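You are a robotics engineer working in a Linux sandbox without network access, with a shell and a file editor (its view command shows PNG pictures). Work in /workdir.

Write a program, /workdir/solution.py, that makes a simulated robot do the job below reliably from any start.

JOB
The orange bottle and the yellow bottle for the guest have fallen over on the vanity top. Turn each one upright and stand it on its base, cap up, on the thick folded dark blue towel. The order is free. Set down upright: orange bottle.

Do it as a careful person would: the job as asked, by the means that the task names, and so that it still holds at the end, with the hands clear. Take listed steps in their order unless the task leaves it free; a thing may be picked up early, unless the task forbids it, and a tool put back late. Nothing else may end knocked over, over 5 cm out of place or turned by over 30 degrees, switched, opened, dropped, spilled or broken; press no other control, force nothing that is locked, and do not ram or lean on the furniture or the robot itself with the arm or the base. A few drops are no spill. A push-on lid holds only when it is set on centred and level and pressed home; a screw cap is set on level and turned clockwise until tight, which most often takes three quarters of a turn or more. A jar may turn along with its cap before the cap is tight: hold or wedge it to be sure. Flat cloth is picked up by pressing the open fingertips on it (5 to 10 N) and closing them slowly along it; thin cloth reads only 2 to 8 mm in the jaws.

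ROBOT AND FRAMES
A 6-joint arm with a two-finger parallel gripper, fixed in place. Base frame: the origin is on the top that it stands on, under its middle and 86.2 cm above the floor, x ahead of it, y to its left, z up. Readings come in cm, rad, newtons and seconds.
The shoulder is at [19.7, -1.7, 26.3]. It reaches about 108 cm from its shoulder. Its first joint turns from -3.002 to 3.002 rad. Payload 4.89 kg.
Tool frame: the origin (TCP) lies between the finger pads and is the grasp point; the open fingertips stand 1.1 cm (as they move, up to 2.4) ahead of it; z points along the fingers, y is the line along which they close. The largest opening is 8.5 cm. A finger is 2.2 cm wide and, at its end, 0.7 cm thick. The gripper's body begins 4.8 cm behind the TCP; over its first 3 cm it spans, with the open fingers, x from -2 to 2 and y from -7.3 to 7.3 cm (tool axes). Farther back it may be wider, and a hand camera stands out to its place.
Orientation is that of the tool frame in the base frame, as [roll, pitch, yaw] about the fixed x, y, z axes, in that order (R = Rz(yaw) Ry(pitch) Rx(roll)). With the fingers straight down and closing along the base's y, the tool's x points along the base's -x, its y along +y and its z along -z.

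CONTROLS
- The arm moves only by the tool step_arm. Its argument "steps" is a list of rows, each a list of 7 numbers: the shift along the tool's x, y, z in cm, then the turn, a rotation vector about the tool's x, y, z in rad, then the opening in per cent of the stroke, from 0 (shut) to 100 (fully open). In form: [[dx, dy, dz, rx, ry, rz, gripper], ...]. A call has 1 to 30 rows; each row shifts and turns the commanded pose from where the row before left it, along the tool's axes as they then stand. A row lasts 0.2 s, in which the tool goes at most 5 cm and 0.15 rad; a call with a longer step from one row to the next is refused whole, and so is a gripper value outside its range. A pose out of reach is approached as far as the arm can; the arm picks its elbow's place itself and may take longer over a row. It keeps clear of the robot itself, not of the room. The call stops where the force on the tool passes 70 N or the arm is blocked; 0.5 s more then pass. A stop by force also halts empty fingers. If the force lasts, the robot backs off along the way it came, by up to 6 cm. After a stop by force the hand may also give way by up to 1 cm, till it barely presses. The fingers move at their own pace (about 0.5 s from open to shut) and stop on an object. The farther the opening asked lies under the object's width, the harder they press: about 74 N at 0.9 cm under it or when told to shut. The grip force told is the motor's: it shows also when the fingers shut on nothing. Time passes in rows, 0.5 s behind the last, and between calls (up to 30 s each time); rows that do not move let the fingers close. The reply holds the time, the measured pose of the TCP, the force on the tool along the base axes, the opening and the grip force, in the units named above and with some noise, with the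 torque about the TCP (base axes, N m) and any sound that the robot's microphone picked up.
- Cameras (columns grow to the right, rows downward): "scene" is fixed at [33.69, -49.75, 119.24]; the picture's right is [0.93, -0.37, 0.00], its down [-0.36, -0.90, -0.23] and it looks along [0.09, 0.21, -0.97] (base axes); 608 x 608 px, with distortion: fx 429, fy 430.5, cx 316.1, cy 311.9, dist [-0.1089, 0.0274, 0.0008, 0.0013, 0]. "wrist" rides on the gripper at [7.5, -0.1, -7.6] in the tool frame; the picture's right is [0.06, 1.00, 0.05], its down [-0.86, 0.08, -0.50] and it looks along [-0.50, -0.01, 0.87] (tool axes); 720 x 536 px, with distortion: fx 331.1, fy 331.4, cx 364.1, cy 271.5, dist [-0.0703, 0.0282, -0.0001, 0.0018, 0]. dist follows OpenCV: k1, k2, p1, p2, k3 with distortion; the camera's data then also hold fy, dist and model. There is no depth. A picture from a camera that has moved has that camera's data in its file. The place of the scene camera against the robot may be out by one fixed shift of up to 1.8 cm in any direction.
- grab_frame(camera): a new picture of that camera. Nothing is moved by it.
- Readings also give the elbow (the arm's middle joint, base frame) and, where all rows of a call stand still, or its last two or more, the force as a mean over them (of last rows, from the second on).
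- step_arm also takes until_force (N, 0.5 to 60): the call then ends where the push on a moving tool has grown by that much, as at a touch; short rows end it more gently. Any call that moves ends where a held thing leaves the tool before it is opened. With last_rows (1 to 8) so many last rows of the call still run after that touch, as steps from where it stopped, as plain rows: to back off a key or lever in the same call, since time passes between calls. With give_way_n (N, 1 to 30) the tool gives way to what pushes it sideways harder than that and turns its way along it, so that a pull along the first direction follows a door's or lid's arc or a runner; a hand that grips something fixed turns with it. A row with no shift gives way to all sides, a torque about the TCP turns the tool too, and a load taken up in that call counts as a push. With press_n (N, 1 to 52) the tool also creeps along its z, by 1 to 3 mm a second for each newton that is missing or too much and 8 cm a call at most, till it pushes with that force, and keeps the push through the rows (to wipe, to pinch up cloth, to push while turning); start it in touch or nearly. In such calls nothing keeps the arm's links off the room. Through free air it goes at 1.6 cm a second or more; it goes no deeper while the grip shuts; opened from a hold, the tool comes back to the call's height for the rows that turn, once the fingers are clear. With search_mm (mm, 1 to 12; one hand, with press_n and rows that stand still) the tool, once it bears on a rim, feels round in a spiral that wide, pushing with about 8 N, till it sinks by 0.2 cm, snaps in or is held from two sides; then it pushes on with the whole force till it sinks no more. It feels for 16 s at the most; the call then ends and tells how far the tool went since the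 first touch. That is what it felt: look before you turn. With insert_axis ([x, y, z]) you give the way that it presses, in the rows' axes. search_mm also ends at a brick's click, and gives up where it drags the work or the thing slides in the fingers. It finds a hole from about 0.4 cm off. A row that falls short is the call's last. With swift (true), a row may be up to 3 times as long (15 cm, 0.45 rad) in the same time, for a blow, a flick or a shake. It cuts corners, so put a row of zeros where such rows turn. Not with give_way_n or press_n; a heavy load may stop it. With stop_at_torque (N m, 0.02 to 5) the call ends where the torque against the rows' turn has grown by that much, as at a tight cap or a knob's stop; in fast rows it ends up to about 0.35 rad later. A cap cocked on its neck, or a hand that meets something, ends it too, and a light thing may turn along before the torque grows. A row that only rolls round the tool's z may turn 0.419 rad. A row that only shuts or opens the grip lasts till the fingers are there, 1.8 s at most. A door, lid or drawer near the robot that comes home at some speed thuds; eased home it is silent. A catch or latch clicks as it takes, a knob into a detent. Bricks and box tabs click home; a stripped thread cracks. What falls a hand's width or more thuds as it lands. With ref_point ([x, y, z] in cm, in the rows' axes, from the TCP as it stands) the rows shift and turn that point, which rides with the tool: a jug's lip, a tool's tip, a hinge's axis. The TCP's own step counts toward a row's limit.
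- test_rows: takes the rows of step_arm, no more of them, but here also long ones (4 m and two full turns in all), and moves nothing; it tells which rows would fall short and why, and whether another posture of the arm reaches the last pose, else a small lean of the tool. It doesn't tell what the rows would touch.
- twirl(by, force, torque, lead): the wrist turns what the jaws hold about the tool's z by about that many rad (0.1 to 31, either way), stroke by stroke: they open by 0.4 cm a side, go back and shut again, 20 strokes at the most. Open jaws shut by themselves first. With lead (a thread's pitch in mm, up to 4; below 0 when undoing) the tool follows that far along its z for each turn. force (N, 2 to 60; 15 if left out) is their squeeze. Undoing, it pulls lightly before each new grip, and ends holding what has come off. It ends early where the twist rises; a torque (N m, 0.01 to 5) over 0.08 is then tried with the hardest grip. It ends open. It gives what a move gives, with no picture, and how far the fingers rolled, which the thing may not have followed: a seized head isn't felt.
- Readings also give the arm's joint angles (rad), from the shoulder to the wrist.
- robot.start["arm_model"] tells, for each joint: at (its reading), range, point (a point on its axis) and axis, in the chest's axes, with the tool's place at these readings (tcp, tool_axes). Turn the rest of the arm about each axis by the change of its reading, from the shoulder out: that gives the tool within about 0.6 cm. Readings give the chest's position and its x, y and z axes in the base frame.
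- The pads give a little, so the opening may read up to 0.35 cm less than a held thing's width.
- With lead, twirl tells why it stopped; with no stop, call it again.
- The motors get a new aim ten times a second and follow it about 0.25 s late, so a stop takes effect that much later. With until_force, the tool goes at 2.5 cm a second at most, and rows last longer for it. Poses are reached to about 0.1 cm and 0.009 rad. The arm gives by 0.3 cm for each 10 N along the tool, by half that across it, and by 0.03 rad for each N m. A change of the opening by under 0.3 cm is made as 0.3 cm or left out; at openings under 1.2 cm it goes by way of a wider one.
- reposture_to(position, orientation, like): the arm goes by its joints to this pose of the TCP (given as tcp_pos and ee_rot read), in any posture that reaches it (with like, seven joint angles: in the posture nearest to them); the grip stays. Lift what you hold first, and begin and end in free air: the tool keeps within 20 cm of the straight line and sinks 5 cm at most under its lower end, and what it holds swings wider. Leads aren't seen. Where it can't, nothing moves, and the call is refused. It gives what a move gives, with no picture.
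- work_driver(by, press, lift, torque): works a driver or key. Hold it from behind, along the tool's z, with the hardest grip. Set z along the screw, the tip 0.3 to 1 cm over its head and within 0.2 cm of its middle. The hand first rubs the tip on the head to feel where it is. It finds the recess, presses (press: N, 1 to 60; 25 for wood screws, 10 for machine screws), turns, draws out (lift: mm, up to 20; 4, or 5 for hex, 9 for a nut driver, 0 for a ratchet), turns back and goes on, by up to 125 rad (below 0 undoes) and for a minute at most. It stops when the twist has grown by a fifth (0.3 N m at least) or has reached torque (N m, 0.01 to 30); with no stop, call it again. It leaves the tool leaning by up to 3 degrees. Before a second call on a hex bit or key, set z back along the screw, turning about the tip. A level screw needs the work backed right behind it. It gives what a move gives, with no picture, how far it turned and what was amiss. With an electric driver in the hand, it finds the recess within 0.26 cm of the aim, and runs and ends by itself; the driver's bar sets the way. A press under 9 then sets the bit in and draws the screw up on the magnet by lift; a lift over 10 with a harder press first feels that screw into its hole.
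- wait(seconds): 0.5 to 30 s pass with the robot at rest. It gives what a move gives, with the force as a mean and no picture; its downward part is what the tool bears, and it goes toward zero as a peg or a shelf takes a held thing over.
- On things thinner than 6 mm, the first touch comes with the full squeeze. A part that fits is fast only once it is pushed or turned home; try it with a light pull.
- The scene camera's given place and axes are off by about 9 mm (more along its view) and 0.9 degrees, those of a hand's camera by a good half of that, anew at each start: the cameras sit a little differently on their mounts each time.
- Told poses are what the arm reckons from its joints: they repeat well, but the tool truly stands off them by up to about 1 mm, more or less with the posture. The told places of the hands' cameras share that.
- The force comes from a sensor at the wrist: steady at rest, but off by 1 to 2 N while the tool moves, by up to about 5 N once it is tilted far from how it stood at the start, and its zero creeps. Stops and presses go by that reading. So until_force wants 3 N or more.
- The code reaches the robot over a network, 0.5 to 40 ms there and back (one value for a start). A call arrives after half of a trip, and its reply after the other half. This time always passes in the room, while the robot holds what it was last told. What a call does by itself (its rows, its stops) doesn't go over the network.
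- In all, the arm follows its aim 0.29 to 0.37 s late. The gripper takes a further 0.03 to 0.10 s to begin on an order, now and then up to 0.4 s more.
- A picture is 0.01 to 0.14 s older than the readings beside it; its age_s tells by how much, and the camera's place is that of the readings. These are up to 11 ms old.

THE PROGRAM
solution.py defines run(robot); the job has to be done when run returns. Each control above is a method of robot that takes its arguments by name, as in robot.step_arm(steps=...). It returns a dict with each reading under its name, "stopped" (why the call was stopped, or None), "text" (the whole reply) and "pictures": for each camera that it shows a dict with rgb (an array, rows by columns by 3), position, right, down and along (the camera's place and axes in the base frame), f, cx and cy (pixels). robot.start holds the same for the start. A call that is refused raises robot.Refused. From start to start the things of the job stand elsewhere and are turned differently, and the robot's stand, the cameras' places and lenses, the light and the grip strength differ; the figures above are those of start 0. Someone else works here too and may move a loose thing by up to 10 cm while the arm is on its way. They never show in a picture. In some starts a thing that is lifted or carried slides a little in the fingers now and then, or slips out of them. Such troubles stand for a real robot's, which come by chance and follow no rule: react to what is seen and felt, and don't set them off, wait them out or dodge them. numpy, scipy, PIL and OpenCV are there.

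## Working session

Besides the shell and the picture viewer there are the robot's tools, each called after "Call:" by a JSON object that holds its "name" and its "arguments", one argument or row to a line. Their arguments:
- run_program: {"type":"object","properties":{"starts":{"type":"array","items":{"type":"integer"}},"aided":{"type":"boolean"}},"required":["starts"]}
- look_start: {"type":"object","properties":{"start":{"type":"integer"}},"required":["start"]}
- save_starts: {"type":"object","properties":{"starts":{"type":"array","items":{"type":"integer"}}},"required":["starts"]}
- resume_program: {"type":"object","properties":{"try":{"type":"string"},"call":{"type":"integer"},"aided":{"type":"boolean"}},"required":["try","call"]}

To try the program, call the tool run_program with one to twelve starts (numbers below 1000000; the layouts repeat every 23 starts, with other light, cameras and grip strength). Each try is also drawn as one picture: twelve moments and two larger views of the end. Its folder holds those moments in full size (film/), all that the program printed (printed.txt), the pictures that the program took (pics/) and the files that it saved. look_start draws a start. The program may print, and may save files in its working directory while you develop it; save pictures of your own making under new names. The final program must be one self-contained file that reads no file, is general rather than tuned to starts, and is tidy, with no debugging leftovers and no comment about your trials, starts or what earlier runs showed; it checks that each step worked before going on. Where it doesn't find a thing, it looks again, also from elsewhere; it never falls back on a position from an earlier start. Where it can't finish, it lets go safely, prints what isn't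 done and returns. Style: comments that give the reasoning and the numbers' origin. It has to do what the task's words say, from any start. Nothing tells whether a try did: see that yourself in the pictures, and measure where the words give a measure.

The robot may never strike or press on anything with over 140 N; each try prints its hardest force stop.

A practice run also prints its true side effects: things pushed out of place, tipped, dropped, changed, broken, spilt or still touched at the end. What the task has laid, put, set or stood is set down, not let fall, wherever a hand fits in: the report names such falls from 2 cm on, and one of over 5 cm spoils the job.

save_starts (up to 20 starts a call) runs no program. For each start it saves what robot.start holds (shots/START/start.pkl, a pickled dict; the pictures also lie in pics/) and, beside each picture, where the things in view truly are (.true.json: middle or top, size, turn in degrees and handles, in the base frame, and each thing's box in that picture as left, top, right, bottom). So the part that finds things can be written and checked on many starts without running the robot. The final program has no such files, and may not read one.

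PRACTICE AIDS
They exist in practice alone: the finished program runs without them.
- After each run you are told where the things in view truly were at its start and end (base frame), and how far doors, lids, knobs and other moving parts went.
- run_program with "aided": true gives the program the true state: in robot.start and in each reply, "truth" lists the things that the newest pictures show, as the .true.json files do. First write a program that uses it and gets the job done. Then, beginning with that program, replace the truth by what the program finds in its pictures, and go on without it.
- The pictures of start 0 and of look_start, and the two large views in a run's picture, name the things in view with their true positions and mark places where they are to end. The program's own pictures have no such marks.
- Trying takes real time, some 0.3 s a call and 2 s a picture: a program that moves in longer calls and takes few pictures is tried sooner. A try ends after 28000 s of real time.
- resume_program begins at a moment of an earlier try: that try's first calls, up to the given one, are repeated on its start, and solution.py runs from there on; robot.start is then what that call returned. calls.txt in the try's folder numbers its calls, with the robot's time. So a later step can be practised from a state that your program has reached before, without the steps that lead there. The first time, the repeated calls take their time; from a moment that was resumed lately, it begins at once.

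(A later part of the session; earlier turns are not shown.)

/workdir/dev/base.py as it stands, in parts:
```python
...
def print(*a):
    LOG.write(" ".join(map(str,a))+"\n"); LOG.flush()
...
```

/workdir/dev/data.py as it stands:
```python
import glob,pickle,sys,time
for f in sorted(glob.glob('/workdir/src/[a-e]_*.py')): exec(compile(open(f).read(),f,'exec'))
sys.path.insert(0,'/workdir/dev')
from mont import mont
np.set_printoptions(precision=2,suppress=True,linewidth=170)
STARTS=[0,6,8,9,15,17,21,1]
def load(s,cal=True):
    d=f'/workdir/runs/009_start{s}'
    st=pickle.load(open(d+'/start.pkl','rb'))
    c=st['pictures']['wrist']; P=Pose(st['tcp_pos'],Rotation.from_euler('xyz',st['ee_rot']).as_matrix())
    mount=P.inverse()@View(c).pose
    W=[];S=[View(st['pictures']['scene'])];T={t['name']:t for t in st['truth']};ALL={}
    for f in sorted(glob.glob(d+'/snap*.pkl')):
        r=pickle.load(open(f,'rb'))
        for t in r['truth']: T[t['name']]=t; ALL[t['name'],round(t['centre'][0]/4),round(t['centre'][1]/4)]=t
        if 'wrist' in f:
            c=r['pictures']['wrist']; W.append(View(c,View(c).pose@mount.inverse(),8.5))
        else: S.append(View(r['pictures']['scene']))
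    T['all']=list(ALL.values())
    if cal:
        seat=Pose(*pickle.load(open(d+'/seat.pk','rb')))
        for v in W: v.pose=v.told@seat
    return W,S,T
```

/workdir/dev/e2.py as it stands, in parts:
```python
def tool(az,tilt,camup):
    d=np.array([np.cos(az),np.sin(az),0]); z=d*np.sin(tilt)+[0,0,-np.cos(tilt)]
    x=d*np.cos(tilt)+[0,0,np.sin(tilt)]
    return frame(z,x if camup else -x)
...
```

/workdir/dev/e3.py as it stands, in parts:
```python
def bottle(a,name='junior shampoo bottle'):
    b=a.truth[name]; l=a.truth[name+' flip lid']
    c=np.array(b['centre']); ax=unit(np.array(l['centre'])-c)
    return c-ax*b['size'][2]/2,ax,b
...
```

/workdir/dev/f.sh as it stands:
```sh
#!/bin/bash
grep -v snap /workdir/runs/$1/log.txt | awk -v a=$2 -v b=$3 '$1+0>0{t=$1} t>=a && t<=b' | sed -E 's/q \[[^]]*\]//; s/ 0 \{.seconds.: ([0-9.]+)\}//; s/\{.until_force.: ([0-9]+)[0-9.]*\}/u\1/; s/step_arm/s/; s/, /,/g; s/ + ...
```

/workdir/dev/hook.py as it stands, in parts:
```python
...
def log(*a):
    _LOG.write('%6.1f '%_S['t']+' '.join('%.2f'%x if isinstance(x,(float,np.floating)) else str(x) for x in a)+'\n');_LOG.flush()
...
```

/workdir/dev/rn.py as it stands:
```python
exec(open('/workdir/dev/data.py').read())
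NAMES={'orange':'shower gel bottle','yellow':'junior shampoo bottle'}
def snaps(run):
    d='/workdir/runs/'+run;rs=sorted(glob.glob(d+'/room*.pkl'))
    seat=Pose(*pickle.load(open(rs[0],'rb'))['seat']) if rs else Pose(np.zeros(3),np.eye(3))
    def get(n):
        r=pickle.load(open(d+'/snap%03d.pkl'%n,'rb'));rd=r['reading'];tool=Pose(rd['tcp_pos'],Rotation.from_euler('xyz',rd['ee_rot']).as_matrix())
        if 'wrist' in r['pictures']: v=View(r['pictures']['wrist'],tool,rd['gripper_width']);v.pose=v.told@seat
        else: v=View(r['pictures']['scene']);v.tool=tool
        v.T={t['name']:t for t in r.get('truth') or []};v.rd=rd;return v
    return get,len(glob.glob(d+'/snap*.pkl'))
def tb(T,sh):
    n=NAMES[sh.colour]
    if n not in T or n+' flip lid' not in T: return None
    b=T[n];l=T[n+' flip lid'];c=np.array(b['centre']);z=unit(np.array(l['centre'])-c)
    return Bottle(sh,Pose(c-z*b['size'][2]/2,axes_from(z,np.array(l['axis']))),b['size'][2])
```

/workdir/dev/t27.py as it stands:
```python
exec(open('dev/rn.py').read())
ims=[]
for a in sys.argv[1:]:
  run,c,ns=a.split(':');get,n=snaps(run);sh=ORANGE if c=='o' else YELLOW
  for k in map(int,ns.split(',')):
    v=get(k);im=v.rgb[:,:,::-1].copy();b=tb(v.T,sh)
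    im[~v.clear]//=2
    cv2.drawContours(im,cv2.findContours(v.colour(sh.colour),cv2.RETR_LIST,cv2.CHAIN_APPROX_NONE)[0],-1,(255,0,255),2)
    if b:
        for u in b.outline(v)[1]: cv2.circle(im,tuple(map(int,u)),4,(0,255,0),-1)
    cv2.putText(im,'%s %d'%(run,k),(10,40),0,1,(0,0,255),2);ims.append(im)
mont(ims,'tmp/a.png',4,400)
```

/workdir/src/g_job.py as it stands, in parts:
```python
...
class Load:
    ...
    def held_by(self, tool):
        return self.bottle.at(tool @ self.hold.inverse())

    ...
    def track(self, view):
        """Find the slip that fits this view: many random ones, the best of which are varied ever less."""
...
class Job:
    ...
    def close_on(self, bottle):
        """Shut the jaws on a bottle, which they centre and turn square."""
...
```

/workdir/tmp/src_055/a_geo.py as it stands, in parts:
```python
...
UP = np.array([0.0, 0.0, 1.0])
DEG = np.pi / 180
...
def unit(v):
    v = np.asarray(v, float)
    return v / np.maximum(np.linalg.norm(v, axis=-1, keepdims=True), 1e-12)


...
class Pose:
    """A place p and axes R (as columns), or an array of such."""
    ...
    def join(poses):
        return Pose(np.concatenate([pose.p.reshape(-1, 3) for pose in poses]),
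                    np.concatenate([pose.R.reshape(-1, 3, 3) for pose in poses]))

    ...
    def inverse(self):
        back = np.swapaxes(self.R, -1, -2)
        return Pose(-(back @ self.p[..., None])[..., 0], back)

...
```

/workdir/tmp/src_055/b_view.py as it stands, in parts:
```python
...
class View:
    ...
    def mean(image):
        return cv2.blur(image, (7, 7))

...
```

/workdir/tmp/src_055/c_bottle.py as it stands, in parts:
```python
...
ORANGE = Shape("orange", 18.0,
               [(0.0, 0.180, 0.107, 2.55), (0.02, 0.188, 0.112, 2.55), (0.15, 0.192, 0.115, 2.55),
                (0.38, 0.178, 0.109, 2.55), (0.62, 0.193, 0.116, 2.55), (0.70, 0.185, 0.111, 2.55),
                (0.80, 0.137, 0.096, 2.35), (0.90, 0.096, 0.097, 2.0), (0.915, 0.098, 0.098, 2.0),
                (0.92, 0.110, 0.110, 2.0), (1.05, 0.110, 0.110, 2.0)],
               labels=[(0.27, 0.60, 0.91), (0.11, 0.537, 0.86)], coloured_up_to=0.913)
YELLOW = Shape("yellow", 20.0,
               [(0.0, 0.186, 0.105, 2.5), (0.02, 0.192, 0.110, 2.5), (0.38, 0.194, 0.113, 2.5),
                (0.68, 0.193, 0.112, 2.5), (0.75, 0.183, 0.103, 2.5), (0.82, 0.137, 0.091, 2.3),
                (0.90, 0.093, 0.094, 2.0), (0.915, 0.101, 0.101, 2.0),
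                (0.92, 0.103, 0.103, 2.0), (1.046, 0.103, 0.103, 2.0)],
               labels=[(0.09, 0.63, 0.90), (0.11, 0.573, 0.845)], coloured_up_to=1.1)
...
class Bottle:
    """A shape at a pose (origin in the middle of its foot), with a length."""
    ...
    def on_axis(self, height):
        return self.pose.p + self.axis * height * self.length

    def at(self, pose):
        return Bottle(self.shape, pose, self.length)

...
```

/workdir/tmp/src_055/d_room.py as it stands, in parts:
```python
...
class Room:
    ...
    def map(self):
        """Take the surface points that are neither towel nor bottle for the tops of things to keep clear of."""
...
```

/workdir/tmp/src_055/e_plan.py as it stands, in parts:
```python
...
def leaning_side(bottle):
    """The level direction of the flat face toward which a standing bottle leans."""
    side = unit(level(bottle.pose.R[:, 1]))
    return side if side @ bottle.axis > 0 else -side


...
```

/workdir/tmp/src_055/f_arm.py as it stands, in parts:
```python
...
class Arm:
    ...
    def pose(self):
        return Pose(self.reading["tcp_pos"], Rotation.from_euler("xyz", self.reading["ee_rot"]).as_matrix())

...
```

```bash
cd /workdir && python dev/t27.py 055_start3008:y:61,62,63,64,67,68,69,70
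```

```text
(no output)
```

View /workdir/tmp/a.png

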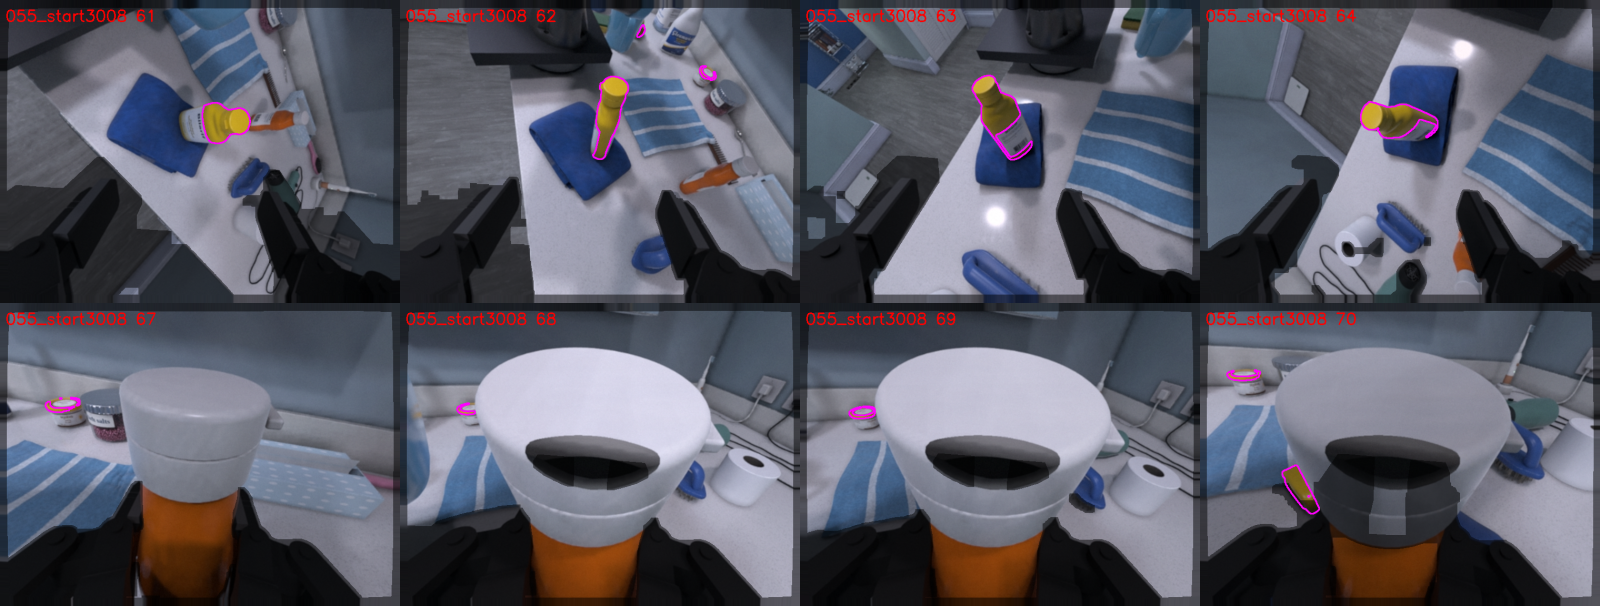

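```bash
cd /workdir && cat dev/t45.py | head -40; echo ----; cat dev/t54.py | head -30; echo ---; head -20 dev/t55.py; sed -n 1,80p src/b_view.py | grep -v '^\s*$' | head -75
```

```text
import sys,re,glob
# true leans (wide,thin): in hand at seat -> after look_round, for each stand_first / stand_second
for d in sys.argv[1:]:
  for f in sorted(glob.glob('runs/%s*/log.txt'%d)):
    L=open(f).read().split('\n');out=[];hand=''
    for i,l in enumerate(L):
        if 'in_hand' in l:
            m=re.search(r'true(\S+)',l);s=re.search(r'slip(\S+)',l);hand=(m[1] if m else '?')+('~'+s[1].replace('.0','') if s and s[1]!='(0.0,0.0,0.0)' else '')
        if ' choose ' in l and 'uv' in l: uv=re.sub(r'\s+',' ',l[l.index('uv')+3:].split(']')[0].strip('[ '))
        if re.search(r'stand_(first|second).*DONE',l):
            t=[re.search(r'true(\S+)( \d+)?',x) for x in L[i-2:i]];t=[(m[1] if m[1]!='tilt' else m[2]) if m else '?' for m in t]
            out.append(('1st[%s] %s>%s'%(uv,hand,t[0])) if 'first' in l else '2nd %s>Y%s O%s'%(hand,*t))
    print(f.split('/')[1][1:].replace('_start','/'),' | '.join(out))
----
# true leans of the standing bottles in the towel's true frame, after each stand_first / stand_second
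import sys,re,glob,pickle,numpy as np
rows=[]
for d in sys.argv[1:]:
  for f in sorted(glob.glob('runs/%s*/log.txt'%d)):
    L=open(f).read().split('\n');sn=[]
    for l in L:
        m=re.search(r'snap (\d+) wrist',l)
        if m: sn.append(int(m[1]))
        m=re.search(r'stand_(first|second).*DONE',l)
        if m:
            T={}
            for k in sn[-4:]:
                for t in pickle.load(open(f.replace('log.txt','snap%03d.pkl'%k),'rb')).get('truth') or []: T[t['name']]=t
            T0={t['name']:t for k in range(0,12) for t in pickle.load(open(f.replace('log.txt','snap%03d.pkl'%k),'rb')).get('truth') or []}
            try: tw=T0['folded hand towel'];b=T['junior shampoo bottle'];lid=T['junior shampoo bottle flip lid']
            except KeyError: continue
            C=np.array(tw['corners']);e1=(C[0]+C[1]-C[2]-C[3])/2;e2=(C[1]+C[2]-C[0]-C[3])/2;e1,e2=sorted([e1,e2],key=lambda e:-e@e);tw['size']=[np.linalg.norm(e1),np.linalg.norm(e2)];a=np.arctan2(e1[1],e1[0]);R=np.array([[np.cos(a),-np.sin(a),0],[np.sin(a),np.cos(a),0],[0,0,1]])
            c=np.array(b['centre']);z=np.array(lid['centre'])-c;z/=np.linalg.norm(z);foot=(c-z*b['size'][2]/2-tw['centre'])@R;z=z@R;x=np.array(lid['axis'])@R
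            if x[1]<0:x=-x
            x[2]=0;x/=np.linalg.norm(x)
            if z[2]>.9: rows.append((m[1],foot[1]/tw['size'][1]*2,foot[0]/tw['size'][0]*2,np.degrees(np.arctan2(x[1],x[0])),np.degrees(z@x),f.split('/')[1][1:].replace('_start','/')))
for k in('first','second'):
    print(k,'v u yaw lean:',' | '.join('%.2f %.2f %.0f %+.0f'%r[1:5] for r in sorted(rows) if r[0]==k))
---
# when did a thing move?  args: run name
import sys,re,pickle,numpy as np
f='runs/%s/'%sys.argv[1];last=None
for l in open(f+'log.txt'):
    m=re.search(r'snap (\d+)',l)
    if m:
        T={t['name']:t for t in pickle.load(open(f+'snap%03d.pkl'%int(m[1]),'rb')).get('truth') or []}
        t=T.get(sys.argv[2])
        if t:
            c=np.array(t['centre'])
            if last is None or np.abs(c-last).max()>.5: print(l[:6],m[1],'prev',prev if last is not None else '',c,t.get('corners',''),T.get('shower gel bottle flip lid',{}).get('centre'));last=c
            prev=l[:6].strip()
# ---------------------------------------------------------------- pictures
NEAREST = 2.0  # the hand camera shows nothing that is nearer
def finger_tip(width):
    """How far the fingertips stand ahead of the TCP: they swing from 2.4 (shut) to 1.1 (open)."""
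    return 2.4 - 1.3 * (width / OPEN) ** 2
def finger_boxes(width):
    """Corners (low, high) of boxes round the +y finger in the tool frame, at an opening."""
    inner, tip = width / 2, finger_tip(width)
    return [((-1.1, inner, tip - 3.8), (1.1, inner + 0.9, tip)),
            ((-1.4, inner, tip - 5.9), (1.4, inner + 2.6, tip - 3.6)),
            ((-2.0, 0.0, -8.0), (2.0, 6.3 + width / 8.5, -4.8))]
class View:
    """A picture freed of lens distortion, with its camera's pose and colour maps."""
    def __init__(self, picture, tool=None, width=None):
        rgb = np.ascontiguousarray(picture["rgb"], np.uint8)
        lens = np.array([[picture["f"], 0, picture["cx"]],
                         [0, picture.get("fy", picture["f"]), picture["cy"]], [0, 0, 1]], float)
        border = 20  # straightening the barrel distortion pushes the rim outward
        self.K = lens + [[0, 0, border], [0, 0, border], [0, 0, 0]]
        self.size = (rgb.shape[1] + 2 * border, rgb.shape[0] + 2 * border)
        dist = np.asarray(picture.get("dist", np.zeros(5)), float)
        mx, my = cv2.initUndistortRectifyMap(lens, dist, None, self.K, self.size, cv2.CV_32FC1)
        self.rgb = cv2.remap(rgb, mx, my, cv2.INTER_CUBIC, borderMode=cv2.BORDER_REPLICATE)
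        self.framed = ((mx > 2) & (my > 2) & (mx < rgb.shape[1] - 3) & (my < rgb.shape[0] - 3)).astype(np.uint8)
        clear = self.framed.copy()
        self.told = Pose(picture["position"], axes_from(picture["along"], np.asarray(picture["right"], float)))
        self.pose = self.told
        self.tool, self.width = tool, width
        if tool is not None:
            self._blank_fingers(clear)
        self.clear = clear > 0  # pixels that show the room
        self._maps = {}
    def _blank_fingers(self, clear):
        """The fingers are the dark, grey pixels near where the fingers must be."""
        near = np.zeros_like(clear)
        for (low, high), sign in itertools.product(finger_boxes(self.width), (1, -1)):
            corners = np.array(list(itertools.product(*zip(np.subtract(low, 0.7), np.add(high, 0.7)))))
            uv, depth = self.project(self.tool.apply(corners * [1, sign, 1]))
            cv2.fillConvexPoly(near, cv2.convexHull(uv[depth > 0.3].astype(np.int32)), 1)
        smooth = cv2.blur(self.rgb, (3, 3)).astype(int)
        grey = (np.ptp(smooth, axis=2) < 0.3 * smooth.max(2) + 8) & (smooth.max(2) < 110)
        fingers = cv2.morphologyEx(near * grey, cv2.MORPH_OPEN, np.ones((7, 7), np.uint8))  # not cords or shadows
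        fingers = cv2.morphologyEx(fingers, cv2.MORPH_CLOSE, np.ones((31, 31), np.uint8))  # with the pads' light edges
        clear[cv2.dilate(fingers, np.ones((7, 7), np.uint8)) > 0] = 0
    def without(self, bottles, colour=None):
        """This view, less what these bottles hide; what has the given colour is in front of them."""
        view = copy.copy(self)
        in_front = self.colour(colour) > 0 if colour else False
        for bottle in bottles:
            view.clear = view.clear & ((bottle.silhouette(self, 0.4) == 0) | in_front)
        return view
    def without_balls(self, balls):
        """This view, less what these balls (x, y, z, radius) hide, with a margin for the camera's told place."""
        view, hidden = copy.copy(self), np.zeros_like(self.framed)
        for uv, depth, radius in zip(*self.project(balls[:, :3]), balls[:, 3]):
            cv2.circle(hidden, uv.round().astype(int), round((radius + 2) * self.K[0, 0] / max(depth, 5)), 1, -1)
        view.clear = self.clear & (hidden == 0)
        return view
    def project(self, points):
        local = (points - self.pose.p) @ self.pose.R
        depth = local[..., 2]
        return local[..., :2] / np.maximum(depth, 0.3)[..., None] * self.K[[0, 1], [0, 1]] + self.K[:2, 2], depth
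    def local_rays(self, uv):
        flat = (np.asarray(uv, float) - self.K[:2, 2]) / self.K[[0, 1], [0, 1]]
        return np.concatenate([flat, np.ones_like(flat[..., :1])], axis=-1)
```

```bash
cd /workdir && grep -l "track(" dev/*.py; grep -l "track(" dev/*.py | xargs ls -t | head -1 | xargs cat; for r in runs/0[23]*/ runs/040*/; do [ -f $r/log.txt ] && ls $r | grep -q snap0 && echo -n "$(basename $r | sed s/_start/:/)=$(grep -c close_on $r/log.txt) "; done; df -h /workdir | tail -1
```

```text
dev/t31.py
dev/t33.py
dev/t41.py
dev/t52.py
dev/v1.py
DARK=(0.08,0.2);PT=35;PP=80;W0=0.3;PS=40;K0=3;STEP=18
class Load:
    """The bottle in the jaws. It may slide along or across itself there, turn between the pads, and sit askew."""

    def __init__(self, bottle, skew, view, hand):
        self.bottle, self.width, self.hand = bottle, view.width, hand
        self.plumb = bottle.lean < UPRIGHT
        self.weight = 3.0
        self.square = bottle.pose.inverse() @ view.tool
        self.pixels, self.rays = view.rays_into_jaws()
        self.trust = 1.0
        slips = np.outer(np.linspace(0, skew, 21), [0, 0, 0, 1])
        self.slip = slips[np.argmin(self.wrong(slips, view).sum(1) + PS * np.abs(slips[:, 3]))]
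        self.trust = np.where(self.wrong(self.slip[None], view)[0] > 0, W0, 1.0)
        self.give = self.widths(self.slip[None])[0] - view.width

    def holds(self, slips):
        along, across, turned, skew = slips.T[..., None]
        inward = unit(level(self.square.R[:, 2]))
        return Pose(self.square.p + along * UP + across * inward, turn(skew * inward) @ self.square.R @ turn(turned * [0, 1, 0]))

    @property
    def hold(self):
        return self.holds(self.slip)

    def held_by(self, tool):
        return self.bottle.at(tool @ self.hold.inverse())

    def widths(self, slips):
        shape, length = self.bottle.shape, self.bottle.length
        pad = self.holds(slips).apply(grid_of([-1, 0, 1], [0], np.linspace(-1.6, 1.6, 5)).reshape(-1, 3))
        square = 2 * length * shape.depth(pad / length, np.abs(self.square.R[:2, 1]).argmax()).max(1)
        return square / np.cos(slips[:, 3]) + 2.2 * np.abs(slips[:, 3])

    def wrong(self, slips, view):
        shape = self.bottle.shape
        coloured = view.sample(view.colour(shape.colour), self.pixels) > 0.5
        sure = np.maximum(coloured, np.interp(view.sample(view.balanced().max(2), self.pixels), DARK, (0, 1)))
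        looks = np.array([shape.meets_colour(hold.apply(self.rays) / self.bottle.length) for hold in self.holds(slips)])
        return (looks != coloured) * sure * self.trust

    def track(self, view):
        def costs(slips):
            change = slips - self.slip
            return (self.wrong(slips, view).sum(1) + 25 * np.maximum(np.abs(self.widths(slips) - self.give - view.width) - 0.05, 0)
                    + K0 * change.any(1) + np.abs(change) @ [0.7, 2.0, PP if self.plumb else PT, PP if self.plumb else PS] + 4 * np.maximum(-change[:, 0], 0)
                    + 20 * np.maximum(-ball_gaps(placed(self.holds(slips), self.hand), self.bottle.balls()) - 0.3, 0))
        random = np.random.default_rng(0)
        slips = self.slip + random.normal(0, [0, 0.8, 0.06 if self.plumb else 0.25, 0.02], (500, 4))
        slips[:, 0] = random.uniform(0, 1, 500) ** 2 * (self.bottle.length - self.square.p[2])
        for spread in (1, 0.8, 0.6, 0.4, 0.3, 0.2):
            slips[-1] = self.slip
            slips = np.repeat(slips[np.argsort(costs(slips))[:15]], 12, 0)
            noise = random.normal(0, spread, slips.shape) * [0.5, 0.5, 0.07, 0.04]
            noise[::12] = 0
            slips += noise * (random.random(slips.shape) < 0.6)
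        self.slip = slips[costs(slips).argmin()]

def close_on(self, bottle):
        arm = self.arm
        arm.grip(0)
        tool, pose = arm.pose, bottle.pose
        if bottle.lean < 3 * DEG:  # it stands on a flat foot, straighter than pictures can tell
            pose = Pose(bottle.middle - 0.5 * bottle.length * UP, axes_from(UP, pose.R[:, 0]))
        height = pose.inverse().apply(tool.p)[2]
        across = pose.R.T @ tool.R[:, 1]
        k = np.abs(across[:2]).argmax()
        squaring = turn_between(np.sign(across[k]) * pose.R[:, k], tool.R[:, 1])
        R = turn(squaring) @ pose.R
        gripped = tool.apply(tool.inverse().apply(pose.apply(height * UP)) * [1, 0, 1])
        v=arm.look()
        return Load(bottle.at(Pose(gripped - height * R[:, 2], R)), squaring @ R @ unit(level(R.T @ tool.R[:, 2])), v, hand_balls(v.tool.inverse()@v.pose,arm.width)[FINGER_BALLS:])
Job.close_on=close_on
020:9=0 021:14=0 022:8=0 023:8=0 024:8=0 025:8=0 026:14=0 027:14=0 028:1=0 028:14=0 028:17=0 028:6=0 028:9=0 029:1=1 029:14=1 029:6=1 029:8=1 030:14=3 030:3=4 030:8=3 030:9=4 031:14=1 032:10=5 032:11=6 032:12=8 032:13=7 032:14=4 032:2=4 032:4=4 032:5=3 033:0=12 033:10=3 033:11=7 033:12=3 033:13=4 033:14=3 033:15=3 033:7=6 034:0=4 034:1=3 034:11=3 034:13=8 034:6=16 034:7=15 034:8=4 034:9=4 036:16=3 036:19=1 036:6=3 036:7=5 037:16=3 037:17=3 037:18=3 037:19=3 037:2=6 037:20=3 037:21=3 037:22=3 038:11=4 038:2=4 038:20=3 038:21=3 038:6=11 038:8=4 039:10=3 039:11=3 039:14=3 039:15=3 039:18=2 039:19=3 039:3=6 039:8=16 040:8=0 /dev/vda        252G   16G   66G  20% /
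```

```bash
cd /workdir && cat dev/t52.py; echo; echo ------; cat dev/t41.py | head -50
```

```text
# in-hand tracker evaluation. args: l|s [variant file]
import sys,os;A=sys.argv[1:];sys.argv=sys.argv[:1]
os.environ['OMP_NUM_THREADS']=os.environ['OPENBLAS_NUM_THREADS']='1'
exec(open('/workdir/dev/rn.py').read());cv2.setNumThreads(1)
for f in ('f_arm','g_job'): exec(open('/workdir/src/%s.py'%f).read())
for f in A[1:]: exec(open(f).read() if f.endswith('.py') else f)
from multiprocessing import Pool
class FA:
    def __init__(s,v): s.v=v;s.pose=v.tool;s.width=v.width
    def grip(s,w): pass
    def look(s): return s.v
def one(e):
    get,_=snaps(e['run']);sh=ORANGE if e['c']=='orange' else YELLOW;o=[]
    for i,(k,p,R) in enumerate(e['its'][:4]):
        v=get(k)
        if i==0:
            j=Job.__new__(Job);j.arm=FA(v);L=j.close_on(Bottle(sh,Pose(*e['pre'][1:]),e['L']))
        else: L.track(v)
        b=L.held_by(v.tool);y=v.tool.R[:,1];d=b.axis-R[:,2];n=unit(np.cross(y,R[:,2]));t=Bottle(sh,Pose(p,R),e['L'])
        o.append([d@n/DEG,d@y/DEG,(b.middle-t.middle)@R[:,2],(b.middle-t.middle)@n])
    return np.array(o)
D=[e for e in pickle.load(open('/workdir/tmp/holds2.pkl','rb')) if e['lying']==(A[0]=='l')]
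t0=time.time();R=Pool(2).map(one,D,1)
for e,r in zip(D,R):
    if np.abs(r[-1,:2]).max()>4.5 or abs(r[-1,2])>1: print(e['run'],e['its'][0][0],e['hd'],' '.join('(%.0f,%.0f,%.1f)'%tuple(x[:3]) for x in r))
E=np.abs(np.array([r[-1] for r in R]));print(len(E),'mean',E.mean(0),'p90',np.percentile(E,90,axis=0),'%.0fs'%(time.time()-t0))

------
exec(open('/workdir/dev/t36.py').read().split("if __name__")[0])
for f in ('f_arm','g_job'): exec(open('/workdir/src/%s.py'%f).read())
D=pickle.load(open('/workdir/tmp/holds.pkl','rb'));S=np.array([1,1,57.3]);np.set_printoptions(precision=1)
for e in D:
    if '%s:%d'%(e['run'],e['its'][0][0]) not in sys.argv: continue
    get,_=snaps(e['run']);sh=ORANGE if e['c']=='orange' else YELLOW
    for i,(k,p,R) in enumerate(e['its'][:4]):
        v=get(k);h=Pose(p,R).inverse()@v.tool
        if i==0: t=time.time();h0=h;L=Load(Bottle(sh,Pose(p,R),e['L']),v);print('\n',e['run'],k,'%.1fs'%(time.time()-t),end=' ')
        else: L.track(v);print(parof(h0,h)*S,L.slips[L.now]*S,end='; ')
```

```bash
cd /workdir && grep -l "holds2" dev/*.py; grep -l "dump.*holds2" dev/*.py | xargs cat; python - <<'E'
import pickle,collections
D=pickle.load(open('/workdir/tmp/holds2.pkl','rb'));print(collections.Counter((e['run'][:3],e['c'],e['lying']) for e in D))
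E
```

```text
dev/t52.py
dev/t53.py
# builds tmp/holds2.pkl : per grip: pre-grip pose (truth, best roll), and per snap the true pose
exec(open('/workdir/dev/held.py').read())
out=[]
for e in episodes([r for r in sorted(x.split('/')[-1] for x in glob.glob('/workdir/runs/0*')) if r[:3]>='032']):
    get,_=snaps(e['run']);sh=e['shape']
    def ok(v):
        l=v.T.get(NAMES[sh.colour]+' flip lid');t=tb(v.T,sh)
        return t is not None and abs(t.lean/DEG-v.T[NAMES[sh.colour]]['tilt'])<2 and abs(np.linalg.norm(np.array(l['centre'])-t.middle)/t.length-.527)<.015
    vp,v0=get(e['first']-1),get(e['first'])
    if not ok(v0): continue
    def B(v,r): t=tb(v.T,sh);return Bottle(sh,Pose(t.middle-.5*e['L']*t.axis,t.pose.R@turn([0,0,r])),e['L'])
    if not ok(vp): vp=v0
    roll=max((0,np.pi),key=lambda r:B(vp,r).overlap([vp])+B(v0,r).overlap([v0]))
    item=lambda k,v:(k,np.array(B(v,roll).pose.p),np.array(B(v,roll).pose.R))
    its=[item(e['first'],v0)]
    for k in e['later']:
        v=get(k)
        if v.rd['finger_force']<10 or v.rd['gripper_width']<2: break
        if ok(v): its.append(item(k,v))
    out.append(dict(run=e['run'],c=sh.colour,L=e['L'],hd=e['hd'],pre=item(0,vp),its=its,lying=B(v0,0).lean>.8))
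pickle.dump(out,open('/workdir/tmp/holds2.pkl','wb'));print(len(out),sum(o['lying'] for o in out),sum(len(o['its']) for o in out))
Counter({('034', 'orange', np.True_): 26, ('033', 'yellow', np.False_): 16, ('039', 'orange', np.True_): 16, ('032', 'yellow', np.False_): 15, ('034', 'orange', np.False_): 14, ('032', 'orange', np.True_): 13, ('038', 'orange', np.True_): 12, ('032', 'orange', np.False_): 11, ('037', 'orange', np.True_): 11, ('039', 'orange', np.False_): 11, ('033', 'orange', np.True_): 10, ('038', 'yellow', np.False_): 10, ('034', 'yellow', np.False_): 9, ('037', 'yellow', np.False_): 8, ('037', 'orange', np.False_): 8, ('039', 'yellow', np.False_): 8, ('033', 'orange', np.False_): 7, ('038', 'orange', np.False_): 7, ('036', 'orange', np.True_): 5, ('033', 'yellow', np.True_): 4, ('036', 'yellow', np.False_): 4, ('036', 'orange', np.False_): 3, ('032', 'yellow', np.True_): 2, ('034', 'yellow', np.True_): 1, ('039', 'yellow', np.True_): 1})
```

```bash
cd /workdir && cat > dev/t66.py <<'E'
# in-hand tracker evaluation. args: l|s o|y|oy [variant file]
import sys,os;A=sys.argv[1:];sys.argv=sys.argv[:1]
os.environ['OMP_NUM_THREADS']=os.environ['OPENBLAS_NUM_THREADS']='1'
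exec(open('/workdir/dev/rn.py').read());cv2.setNumThreads(1);SHOW=0.7
for f in ('f_arm','g_job'): exec(open('/workdir/src/%s.py'%f).read())
for f in A[2:]: exec(open(f).read() if f.endswith('.py') else f)
from multiprocessing import Pool
class FA:
    def __init__(s,v): s.v=v;s.pose=v.tool;s.width=v.width
    def grip(s,w): pass
    def look(s): return s.v
def one(e):
    get,_=snaps(e['run']);sh=ORANGE if e['c']=='orange' else YELLOW;o=[]
    for i,(k,p,R) in enumerate(e['its'][:4]):
        v=get(k)
        if i==0:
            j=Job.__new__(Job);j.arm=FA(v);L=j.close_on(Bottle(sh,Pose(*e['pre'][1:]),e['L']))
        else: L.track(v)
        t=Bottle(sh,Pose(p,R),e['L']);y=v.tool.R[:,1];n=unit(np.cross(y,R[:,2]));n*=np.sign(n@v.tool.R[:,2])
        def err(b): d=b.axis-t.axis;return [(b.middle-t.middle)@t.axis,(b.on_axis(.65)-t.on_axis(.65))@n,(b.pose.p-p)@n,d@n/DEG,d@y/DEG]
        o.append(err(L.held_by(v.tool))+err(L.bottle.at(v.tool@L.square.inverse()))+[k])
    return np.array(o)
D=[e for e in pickle.load(open('/workdir/tmp/holds2.pkl','rb')) if e['lying']==(A[0]=='l') and e['c'][0] in A[1]]
t0=time.time();R=Pool(2).map(one,D,1)
for e,r in zip(D,R):
    x=r[-1]
    if np.abs(x[1:3]).max()>SHOW or abs(x[0])>1: print(e['run'][1:].replace('_start','/'),e['c'][0],int(r[0,-1]),int(x[-1]),e['hd'][4:7],'true(%.1f,%.1f,%.0f)'%tuple(x[[5,6,8]]),'err al%.1f sh%.1f ft%.1f'%tuple(x[:3]))
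E=np.abs(np.array([r[-1] for r in R]));m=np.abs(E[:,5:8]).max(1)>.8
for e in(E[m],E[~m]): print(len(e),'mean',e[:,:5].mean(0),'p90',np.percentile(e[:,:5],90,axis=0),'%.0fs'%(time.time()-t0))
E
python dev/t66.py s o SHOW=0.5
```

```text
32/2 o 38 41 10. true(-0.3,0.4,2) err al-0.3 sh-0.1 ft-0.6
33/13 o 35 38 9.8 true(4.0,0.8,3) err al-1.2 sh0.4 ft-0.2
34/6 o 54 55 10. true(2.3,-0.0,-0) err al0.7 sh-0.5 ft-0.4
34/6 o 121 122 45. true(3.1,0.6,2) err al3.1 sh0.6 ft0.2
34/6 o 128 129 44. true(1.6,-0.0,-0) err al1.6 sh-0.0 ft0.1
34/6 o 135 136 44. true(3.7,-0.5,1) err al0.7 sh-0.8 ft-0.9
36/16 o 36 39 20. true(3.9,-0.0,-0) err al-2.8 sh0.3 ft0.4
36/6 o 35 38 9.7 true(0.4,0.4,2) err al-0.1 sh-0.3 ft-0.8
37/2 o 55 58 4.9 true(5.7,-0.1,-1) err al1.6 sh-0.7 ft-0.6
37/22 o 31 34 9.7 true(0.0,0.6,3) err al-0.9 sh-0.1 ft-0.8
38/2 o 38 41 5.0 true(1.8,0.0,-0) err al0.6 sh-0.6 ft-0.6
38/20 o 31 34 9.2 true(0.2,0.3,3) err al-0.3 sh-0.3 ft-0.7
38/21 o 31 34 5.0 true(0.1,0.5,2) err al-0.0 sh-0.2 ft-0.7
38/6 o 99 100 9.8 true(4.0,-1.5,0) err al1.2 sh-0.9 ft-0.9
39/8 o 95 96 10. true(4.0,0.1,-0) err al-1.4 sh0.6 ft0.7
39/8 o 102 105 9.6 true(3.0,-0.1,0) err al1.1 sh-0.5 ft-0.4
39/8 o 114 117 10. true(0.2,0.2,1) err al0.2 sh-0.3 ft-0.5
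39/8 o 150 153 9.8 true(0.3,0.7,4) err al-0.5 sh-0.3 ft-1.1
19 mean [1.01 0.4  0.41 0.73 0.47] p90 [1.85 0.75 0.77 1.45 1.13] 144s
42 mean [0.09 0.08 0.2  0.6  0.49] p90 [0.17 0.16 0.66 2.26 1.09] 144s
```

```bash
cd /workdir && cat > dev/t67.py <<'E'
exec(open('/workdir/dev/rn.py').read())
for e in pickle.load(open('/workdir/tmp/holds2.pkl','rb')):
    if e['lying']: continue
    o=[];d='/workdir/runs/'+e['run']
    for i,(k,p,R) in enumerate([(e['its'][0][0],*e['pre'][1:])]+e['its'][:4]):
        rd=pickle.load(open(d+'/snap%03d.pkl'%k,'rb'))['reading'];tool=Pose(rd['tcp_pos'],Rotation.from_euler('xyz',rd['ee_rot']).as_matrix())
        z=R[:,2];n=unit(np.cross(tool.R[:,1],z));n*=np.sign(n@tool.R[:,2])
        o.append([(tool.p-p)@z,(tool.p-p)@n,np.arcsin(tool.R[:,2]@z)/DEG,rd['gripper_width']])
    o=np.array(o);o-=o[0]
    if np.abs(o[:,1]).max()>.45 or np.abs(o[:,2]).max()>2.2: print(e['run'][1:].replace('_start','/'),e['c'][0],e['hd'][4:].replace('cam','').replace(' h0',' '),' '.join('%.1f,%.1f,%.0f'%tuple(x[:3]) for x in o[1:4]),'w%.2f'%o[-1,3])
E
python dev/t67.py
```

```text
32/10 y 10.2 .719 s1.42 +1 0.2,-0.4,0 0.2,-0.4,1 0.2,-0.4,1 w-0.12
32/13 y 19.8 .728 s0.03 -1 0.0,0.0,0 2.5,-0.6,-0 w-0.20
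32/13 y 24.6 .728 s-0.03 -1 0.0,0.0,0 3.3,-0.9,-0 w-0.28
33/0 y 24.6 .668 s-0.40 +1 -0.0,-0.1,-0 0.1,-0.1,-0 0.3,0.0,-3 w-0.35
33/0 y 0.2 .668 s-0.39 +1 0.0,-0.1,0 3.0,-0.1,-0 5.9,-0.0,4 w-0.21
33/13 y 19.8 .725 s-0.39 -1 0.0,-0.0,1 -0.1,-0.1,0 0.9,0.5,-3 w-0.03
33/13 o 9.8 .667 s-0.88 +1 -0.1,-0.0,0 3.9,0.1,-0 4.0,0.1,-0 w-0.11
34/0 o 9.9 .669 s-0.79 +1 -0.0,-0.0,-1 2.6,-0.9,0 3.1,-0.8,0 w-0.40
34/6 y 19.6 .677 s-0.48 -1 -0.0,-0.1,-0 -0.1,-0.1,-0 1.3,0.5,-2 w0.00
34/6 o 45.2 .672 s0.42 +1 0.0,-0.0,0 3.1,0.6,-2 w-0.21
34/6 o 44.8 .672 s0.36 +1 -0.0,-0.0,0 3.7,-0.5,-0 w-0.33
34/7 y 24.9 .670 s-0.26 +1 0.0,-0.1,0 -0.0,-0.1,-1 1.0,0.8,-16 w-0.39
34/7 y 14.7 .666 s-0.72 +1 0.0,-0.0,0 0.0,0.0,-0 0.8,0.5,-2 w0.00
34/9 y 19.3 .675 s0.01 -1 0.0,0.0,0 -0.0,-0.0,-0 1.1,1.2,-4 w-0.06
36/16 y 24.1 .667 s0.46 +1 -0.0,-0.1,1 3.2,-0.2,0 3.8,0.5,-21 w-0.51
36/6 y 19.3 .674 s-0.37 -1 0.0,-0.1,0 4.1,-0.5,-0 5.3,-0.7,2 w-0.33
36/6 o 9.7 .669 s-0.75 +1 -0.0,-0.0,-0 0.0,0.0,0 0.4,0.5,-2 w0.00
36/7 y 24.7 .670 s-0.38 +1 0.0,0.0,0 -0.1,-0.0,-0 0.3,0.2,-14 w-0.29
37/16 y 39.6 .671 s0.36 -1 -0.0,-0.0,0 2.0,-0.2,0 3.2,0.6,-3 w-0.11
37/17 y 24.4 .680 s-0.80 -1 0.0,0.0,0 0.0,0.0,0 0.1,0.5,-3 w0.00
37/20 o 9.5 .666 s-0.81 +1 -0.0,0.0,-0 4.0,-0.9,0 w-0.29
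37/21 o 10.0 .661 s-0.48 +1 0.0,-0.1,0 3.5,1.1,-4 5.9,-0.2,0 w-0.40
37/22 o 9.7 .673 s-0.73 +1 0.0,-0.1,0 0.0,-0.1,0 -0.0,0.7,-4 w0.00
38/20 y 39.2 .670 s-0.05 -1 0.0,-0.0,0 -0.0,-0.1,0 0.9,0.6,-2 w0.00
38/20 o 9.2 .663 s-0.75 +1 0.0,0.0,0 0.0,-0.0,-0 0.3,0.4,-2 w0.00
38/6 o 9.8 .668 s-0.68 +1 -0.0,-0.0,-1 4.0,-1.4,-1 w-0.65
38/8 o 5.0 .655 s-0.80 +1 -0.0,-0.1,-1 1.4,-0.1,-1 1.9,0.6,-2 w-0.05
39/8 o 9.8 .667 s-0.80 +1 0.0,0.0,-0 3.3,0.8,-0 w-0.37
39/8 o 9.8 .720 s-0.80 +1 -0.0,-0.1,-0 0.0,-0.1,-1 0.1,0.8,-5 w0.00
```

```bash
cd /workdir && cat > dev/t68.py <<'E'
# outcome of each placement on the towel
exec(open('/workdir/dev/rn.py').read());import re
F=[];S=[]
for f in sorted(glob.glob('runs/0*/log.txt')):
    run=f.split('/')[1]
    if run[:3]<sys.argv[1] or run[:3] in('052','053','054'): continue
    L=open(f).read().split('\n');n=0;sn=0;prev=None
    for i,l in enumerate(L):
        m=re.search(r'snap (\d+)',l)
        if m: sn=int(m[1])+1
        m=re.search(r'check_hold.*slip\(([^,]+),([^,]+),([^,)]+).* h(\S+)',l)
        if m: slip=[float(x) for x in m.groups()]
        m=re.search(r' stand_(first|second).*DONE',l)
        if m:
            d=pickle.load(open('runs/%s/room%03d.pkl'%(run,sn),'rb'));B=[b and Bottle(sh,Pose(*b[:2]),b[2]) for sh,b in zip((ORANGE,YELLOW),d['bottles'])]
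            up=[b for b in B if b and b.lean<14*DEG and 1.2<b.pose.p[2]-d['table']<5.5]
            if m[1]=='first':
                n+=1
                if up: b=up[-1];s=leaning_side(b);prev='%.0f/%.0f'%(s@b.axis/DEG,abs(np.cross(UP,s)@b.axis)/DEG)
                else: prev='FELL'
                F.append((n>1,slip[3]>.8,prev))
            else: S.append((n>1,prev+('~%.0f'%slip[0] if slip[0]>1 else '')+'>'+('%.0f,%.0f'%(up[1].lean/DEG,up[0].lean/DEG) if len(up)==2 else 'FELL:'+run)))
for a in(0,1):
    for b in (0,1): print(['fresh','again'][a],['body','neck'][b],*[x[2] for x in F if x[:2]==(a,b)])
    print(' 2nd',*[x[1] for x in S if x[0]==a])
E
python dev/t68.py 041
```

```text
fresh body 5/0 6/0 6/0 5/0 6/1 7/2 6/0 5/0 6/0 5/3 4/2 6/1 6/1 6/0 5/0 5/0 5/1 6/1 5/0 6/1 6/0 5/2 5/1 6/1 5/4 4/2 5/0 6/1 6/4 5/0 5/0 7/3 9/1 3/3 5/0 6/1 6/0 5/0 5/1 5/1 6/2
fresh neck 8/2 3/2 8/2 5/5 6/11
 2nd 5/0>2,1 6/0>3,2 6/0>3,3 8/2>2,3 5/0>3,2 6/1>4,3 7/2>3,4 6/0>3,2 5/0>3,1 6/0>3,3 5/3>4,2 4/2>4,2 6/1>1,1 6/1>5,2 6/0>3,1 5/0>3,3 5/1>FELL:042_start45 6/1>4,3 5/0>2,2 6/1>FELL:047_start39 6/0>4,2 5/2>4,3 5/1~3>3,5 6/1>5,3 4/2>4,2 5/0>3,1 6/1>FELL:051_start2016 5/0>1,2 5/0>1,1 7/3>3,5 9/1>10,2 3/3>7,2 5/0>3,2 6/1>4,2 6/0>3,3 5/0>4,2 5/1>5,3 5/1>3,2 6/2>3,1
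again body 3/1 7/3 4/2 4/0 7/0 5/0 5/1 6/2 5/0 7/2 3/2 7/0 5/2
again neck 5/3 5/6
 2nd 3/1>1,1 4/2>2,2 4/0>2,4 5/0>1,2 5/1>3,3 6/2>4,5 5/0>FELL:051_start2024 7/2>2,4 3/2>4,2 7/0>FELL:055_start3008 5/2>3,3
```

View /workdir/runs/055_start1032/film.png

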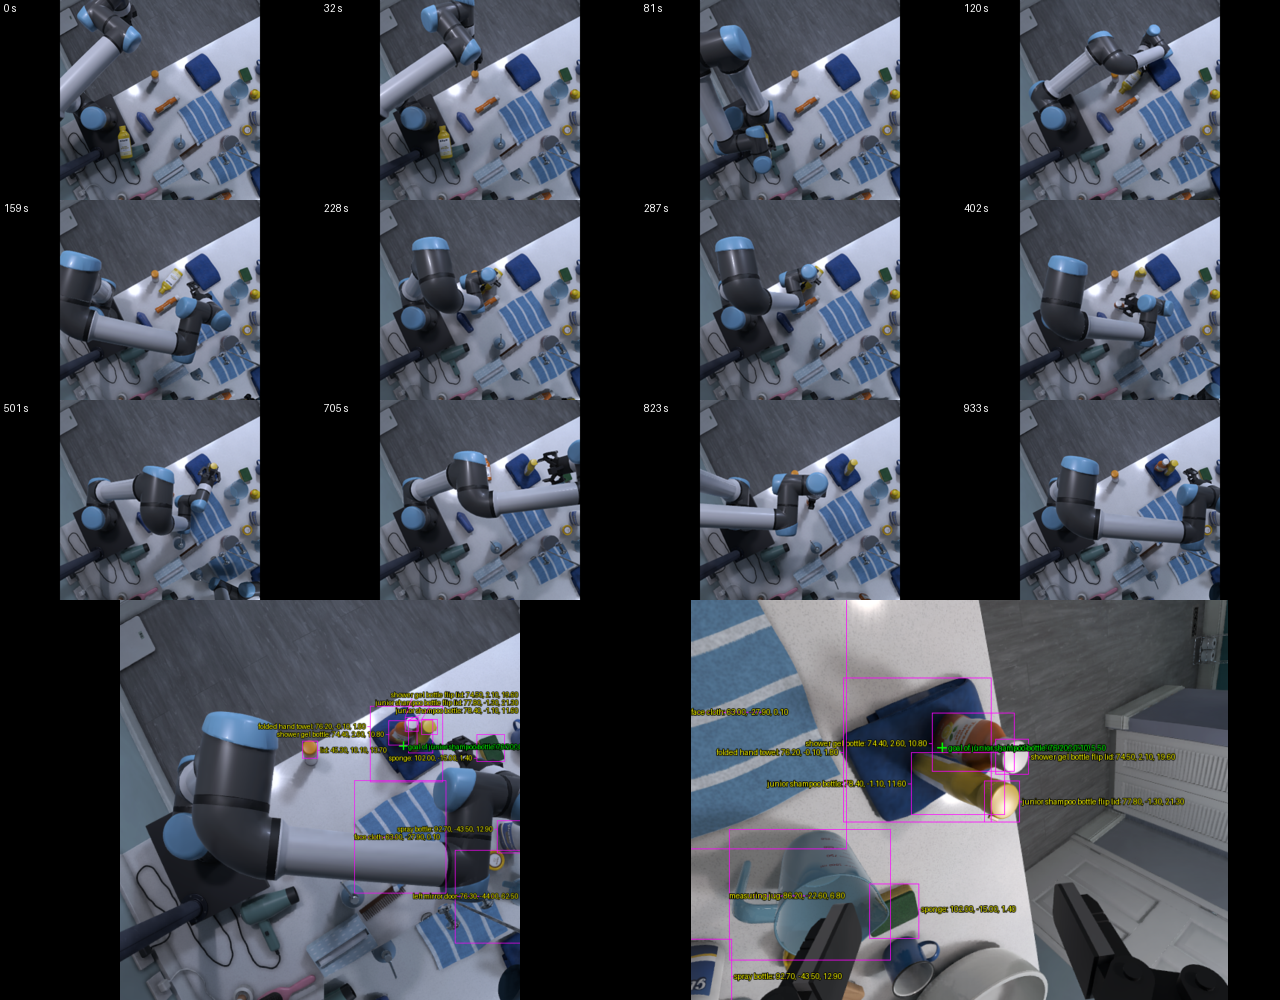

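```bash
cd /workdir && dev/f.sh 055_start1032 70 135 120 | grep -v wait | cut -c1-100;echo; dev/f.sh 055_start1032 350 400 120 | grep -v wait | cut -c1-100
```

```text
 70.9 confirm y(11,-18,12) lean 90.9 L 18.1
 75.2 #37 s 17 u7 [10.5,-19.56,13.16] F [-0.6,0.0,0.6] w 8.53 0.00 
 77.7 #39 s 3 [10.47,-19.58,13.17] F [-0.41,-0.22,0.3] w 7.07 43.00 
 77.7 close_on tilt-10.8 h0.418 s1.21 cam+1 y(11,-18,12) lean 90.9 L 18.1
 80.2 #41 s 8 [10.46,-19.49,17.2] F [-0.4,0.0,-4.8] w 7.07 42.90 
 81.2 check_hold (2s) in_hand slip(0.0,0.0,0.0) tilt-10.8 h0.418 s1.21 cam+1 y(11,-18,16) lean 90.9 
 81.2 !! stand_on_top Trouble('as the bottle now sits in the fingers,the arm has no room to set it d
 85.9 #44 s 9 u15 [10.52,-19.44,21.14] F [-0.4,0.0,-4.3] w 7.07 43.10 
 88.0 #45 s 4 [10.45,-19.46,21.43] F [-0.7,-1.1,-5.3] w 7.07 42.80 
 91.1 #46 s 9 u15 [12.79,-20.52,27.11] F [-0.4,0.4,-4.6] w 7.07 42.50 
 94.4 #47 s 13 [26.48,-23.94,34.28] F [-1.4,0.6,-4.6] w 7.07 42.90 
 99.5 #48 s 17 u15 [37.31,-21.69,33.74] F [-2.2,0.4,-4.9] w 7.07 42.90 
 103.8 #49 s 18 [57.84,6.81,16.51] F [-2.0,0.4,-4.3] w 7.07 42.90 
 104.8 check_hold (2s) in_hand slip(-0.2,0.3,13.7,-1.3) tilt-24.5 h0.409 s0.92 cam+1 y(57,6,18) lean
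 113.9 #52 s 30 u8 [57.83,6.83,10.43] F [-1.8,0.0,-3.9] w 7.07 43.20 
 117.3 #53 s 30 u8 [57.88,6.87,8.14] F [-2.1,0.3,-3.7] w 6.97 38.60 stopped in row 15: the force on 
 118.5 #54 s 30 u8 [57.85,6.84,8.14] F [-2.3,0.4,-3.8] w 6.97 38.30 stopped in row 3: the force on t
 120.0 #55 s 3 [57.85,6.85,8.14] F [-2.02,0.58,-0.21] w 7.49 0.10 
 121.2 #56 s 3 [57.84,6.85,8.13] F [-1.92,0.48,0.49] w 8.48 0.00 
 122.5 #57 s 3 [57.85,6.85,8.13] F [-1.93,0.48,0.46] w 8.48 0.10 
 122.5 put_down (3s) DONE
 123.7 #58 s 3 [57.85,6.85,8.13] F [-1.92,0.48,0.47] w 8.48 0.00 
 128.0 #59 s 17 u15 [62.81,11.3,6.97] F [-1.8,0.0,0.1] w 8.48 0.00 
 131.1 #60 s 7 u15 [62.75,11.95,12.79] F [-1.6,1.0,-0.1] w 8.48 0.10 

 351.5 #177 s 7 [45.01,-8.48,7.88] F [-1.3,-0.3,-4.5] w 3.85 43.80 
 352.6 check_hold (2s) in_hand slip(0.0,0.0,0.0) tilt40.1 h0.536 s0.73 cam+1 o(44,-9,7) lean 89.7 L 
 361.3 #180 s 30 [46.6,-9.1,15.14] F [-1.7,-0.1,2.8] w 4.03 43.90 
 364.3 #181 s 12 [47.24,-9.32,17.69] F [-1.3,0.2,-4.8] w 4.03 44.30 ('heard','click')
 365.4 check_hold (2s) in_hand slip(0.0,0.0,0.0) tilt40.1 h0.536 s0.73 cam+1 o(47,-9,17) lean 0.1 L 
 369.0 #184 s 5 u15 [45.89,-9.3,17.2] F [-1.4,0.0,-4.3] w 4.00 44.10 stopped in row 3: the force on 
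 369.0 !! stand_on_top Trouble("the hand ended 3.4 cm short of its goal (stopped in row 3: the force
 371.5 #185 s 9 u15 [45.91,-9.29,21.21] F [-1.1,0.3,-5.0] w 4.00 43.90 
 373.2 #186 s 5 [47.17,-9.26,17.72] F [-1.6,0.1,-4.4] w 4.00 43.60 
 374.3 check_hold (2s) in_hand slip(0.0,0.0,0.0) tilt40.1 h0.536 s0.73 cam+1 o(46,-9,17) lean 0.2 L 
 377.9 #189 s 5 u15 [45.96,-9.28,17.17] F [-2.1,0.0,-0.3] w 4.00 44.20 stopped in row 3: the force o
 381.1 #190 s 12 [42.24,-9.92,17.44] F [-1.0,-0.3,-4.7] w 4.00 44.00 
 382.3 #191 s 3 u15 [41.86,-10.07,17.43] F [-1.1,-0.2,-4.7] w 4.00 43.90 
 383.4 check_hold (2s) in_hand slip(0.0,0.0,0.0) tilt40.1 h0.536 s0.73 cam+1 o(41,-11,17) lean 0.5 L
 386.9 #194 s 5 u15 [41.36,-10.61,17.22] F [-1.1,-0.9,-0.4] w 4.00 44.30 stopped in row 3: the force
 388.4 #195 s 3 u15 [41.36,-8.91,17.2] F [-1.1,-0.9,3.4] w 4.00 44.70 
 393.1 #196 s 20 [41.09,-5.61,17.45] F [-0.8,0.5,-3.4] w 4.00 43.90 
 395.1 #197 s 5 u15 [41.33,-9.0,17.45] F [-0.7,0.3,-3.5] w 4.00 43.90 
 396.2 check_hold (2s) in_hand slip(0.0,0.0,0.0) tilt40.1 h0.536 s0.73 cam+1 o(41,-8,17) lean 0.2 L 
 399.6 #200 s 5 u15 [40.78,-8.51,17.26] F [-1.4,1.0,0.6] w 4.00 44.00 stopped in row 3: the force on
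```

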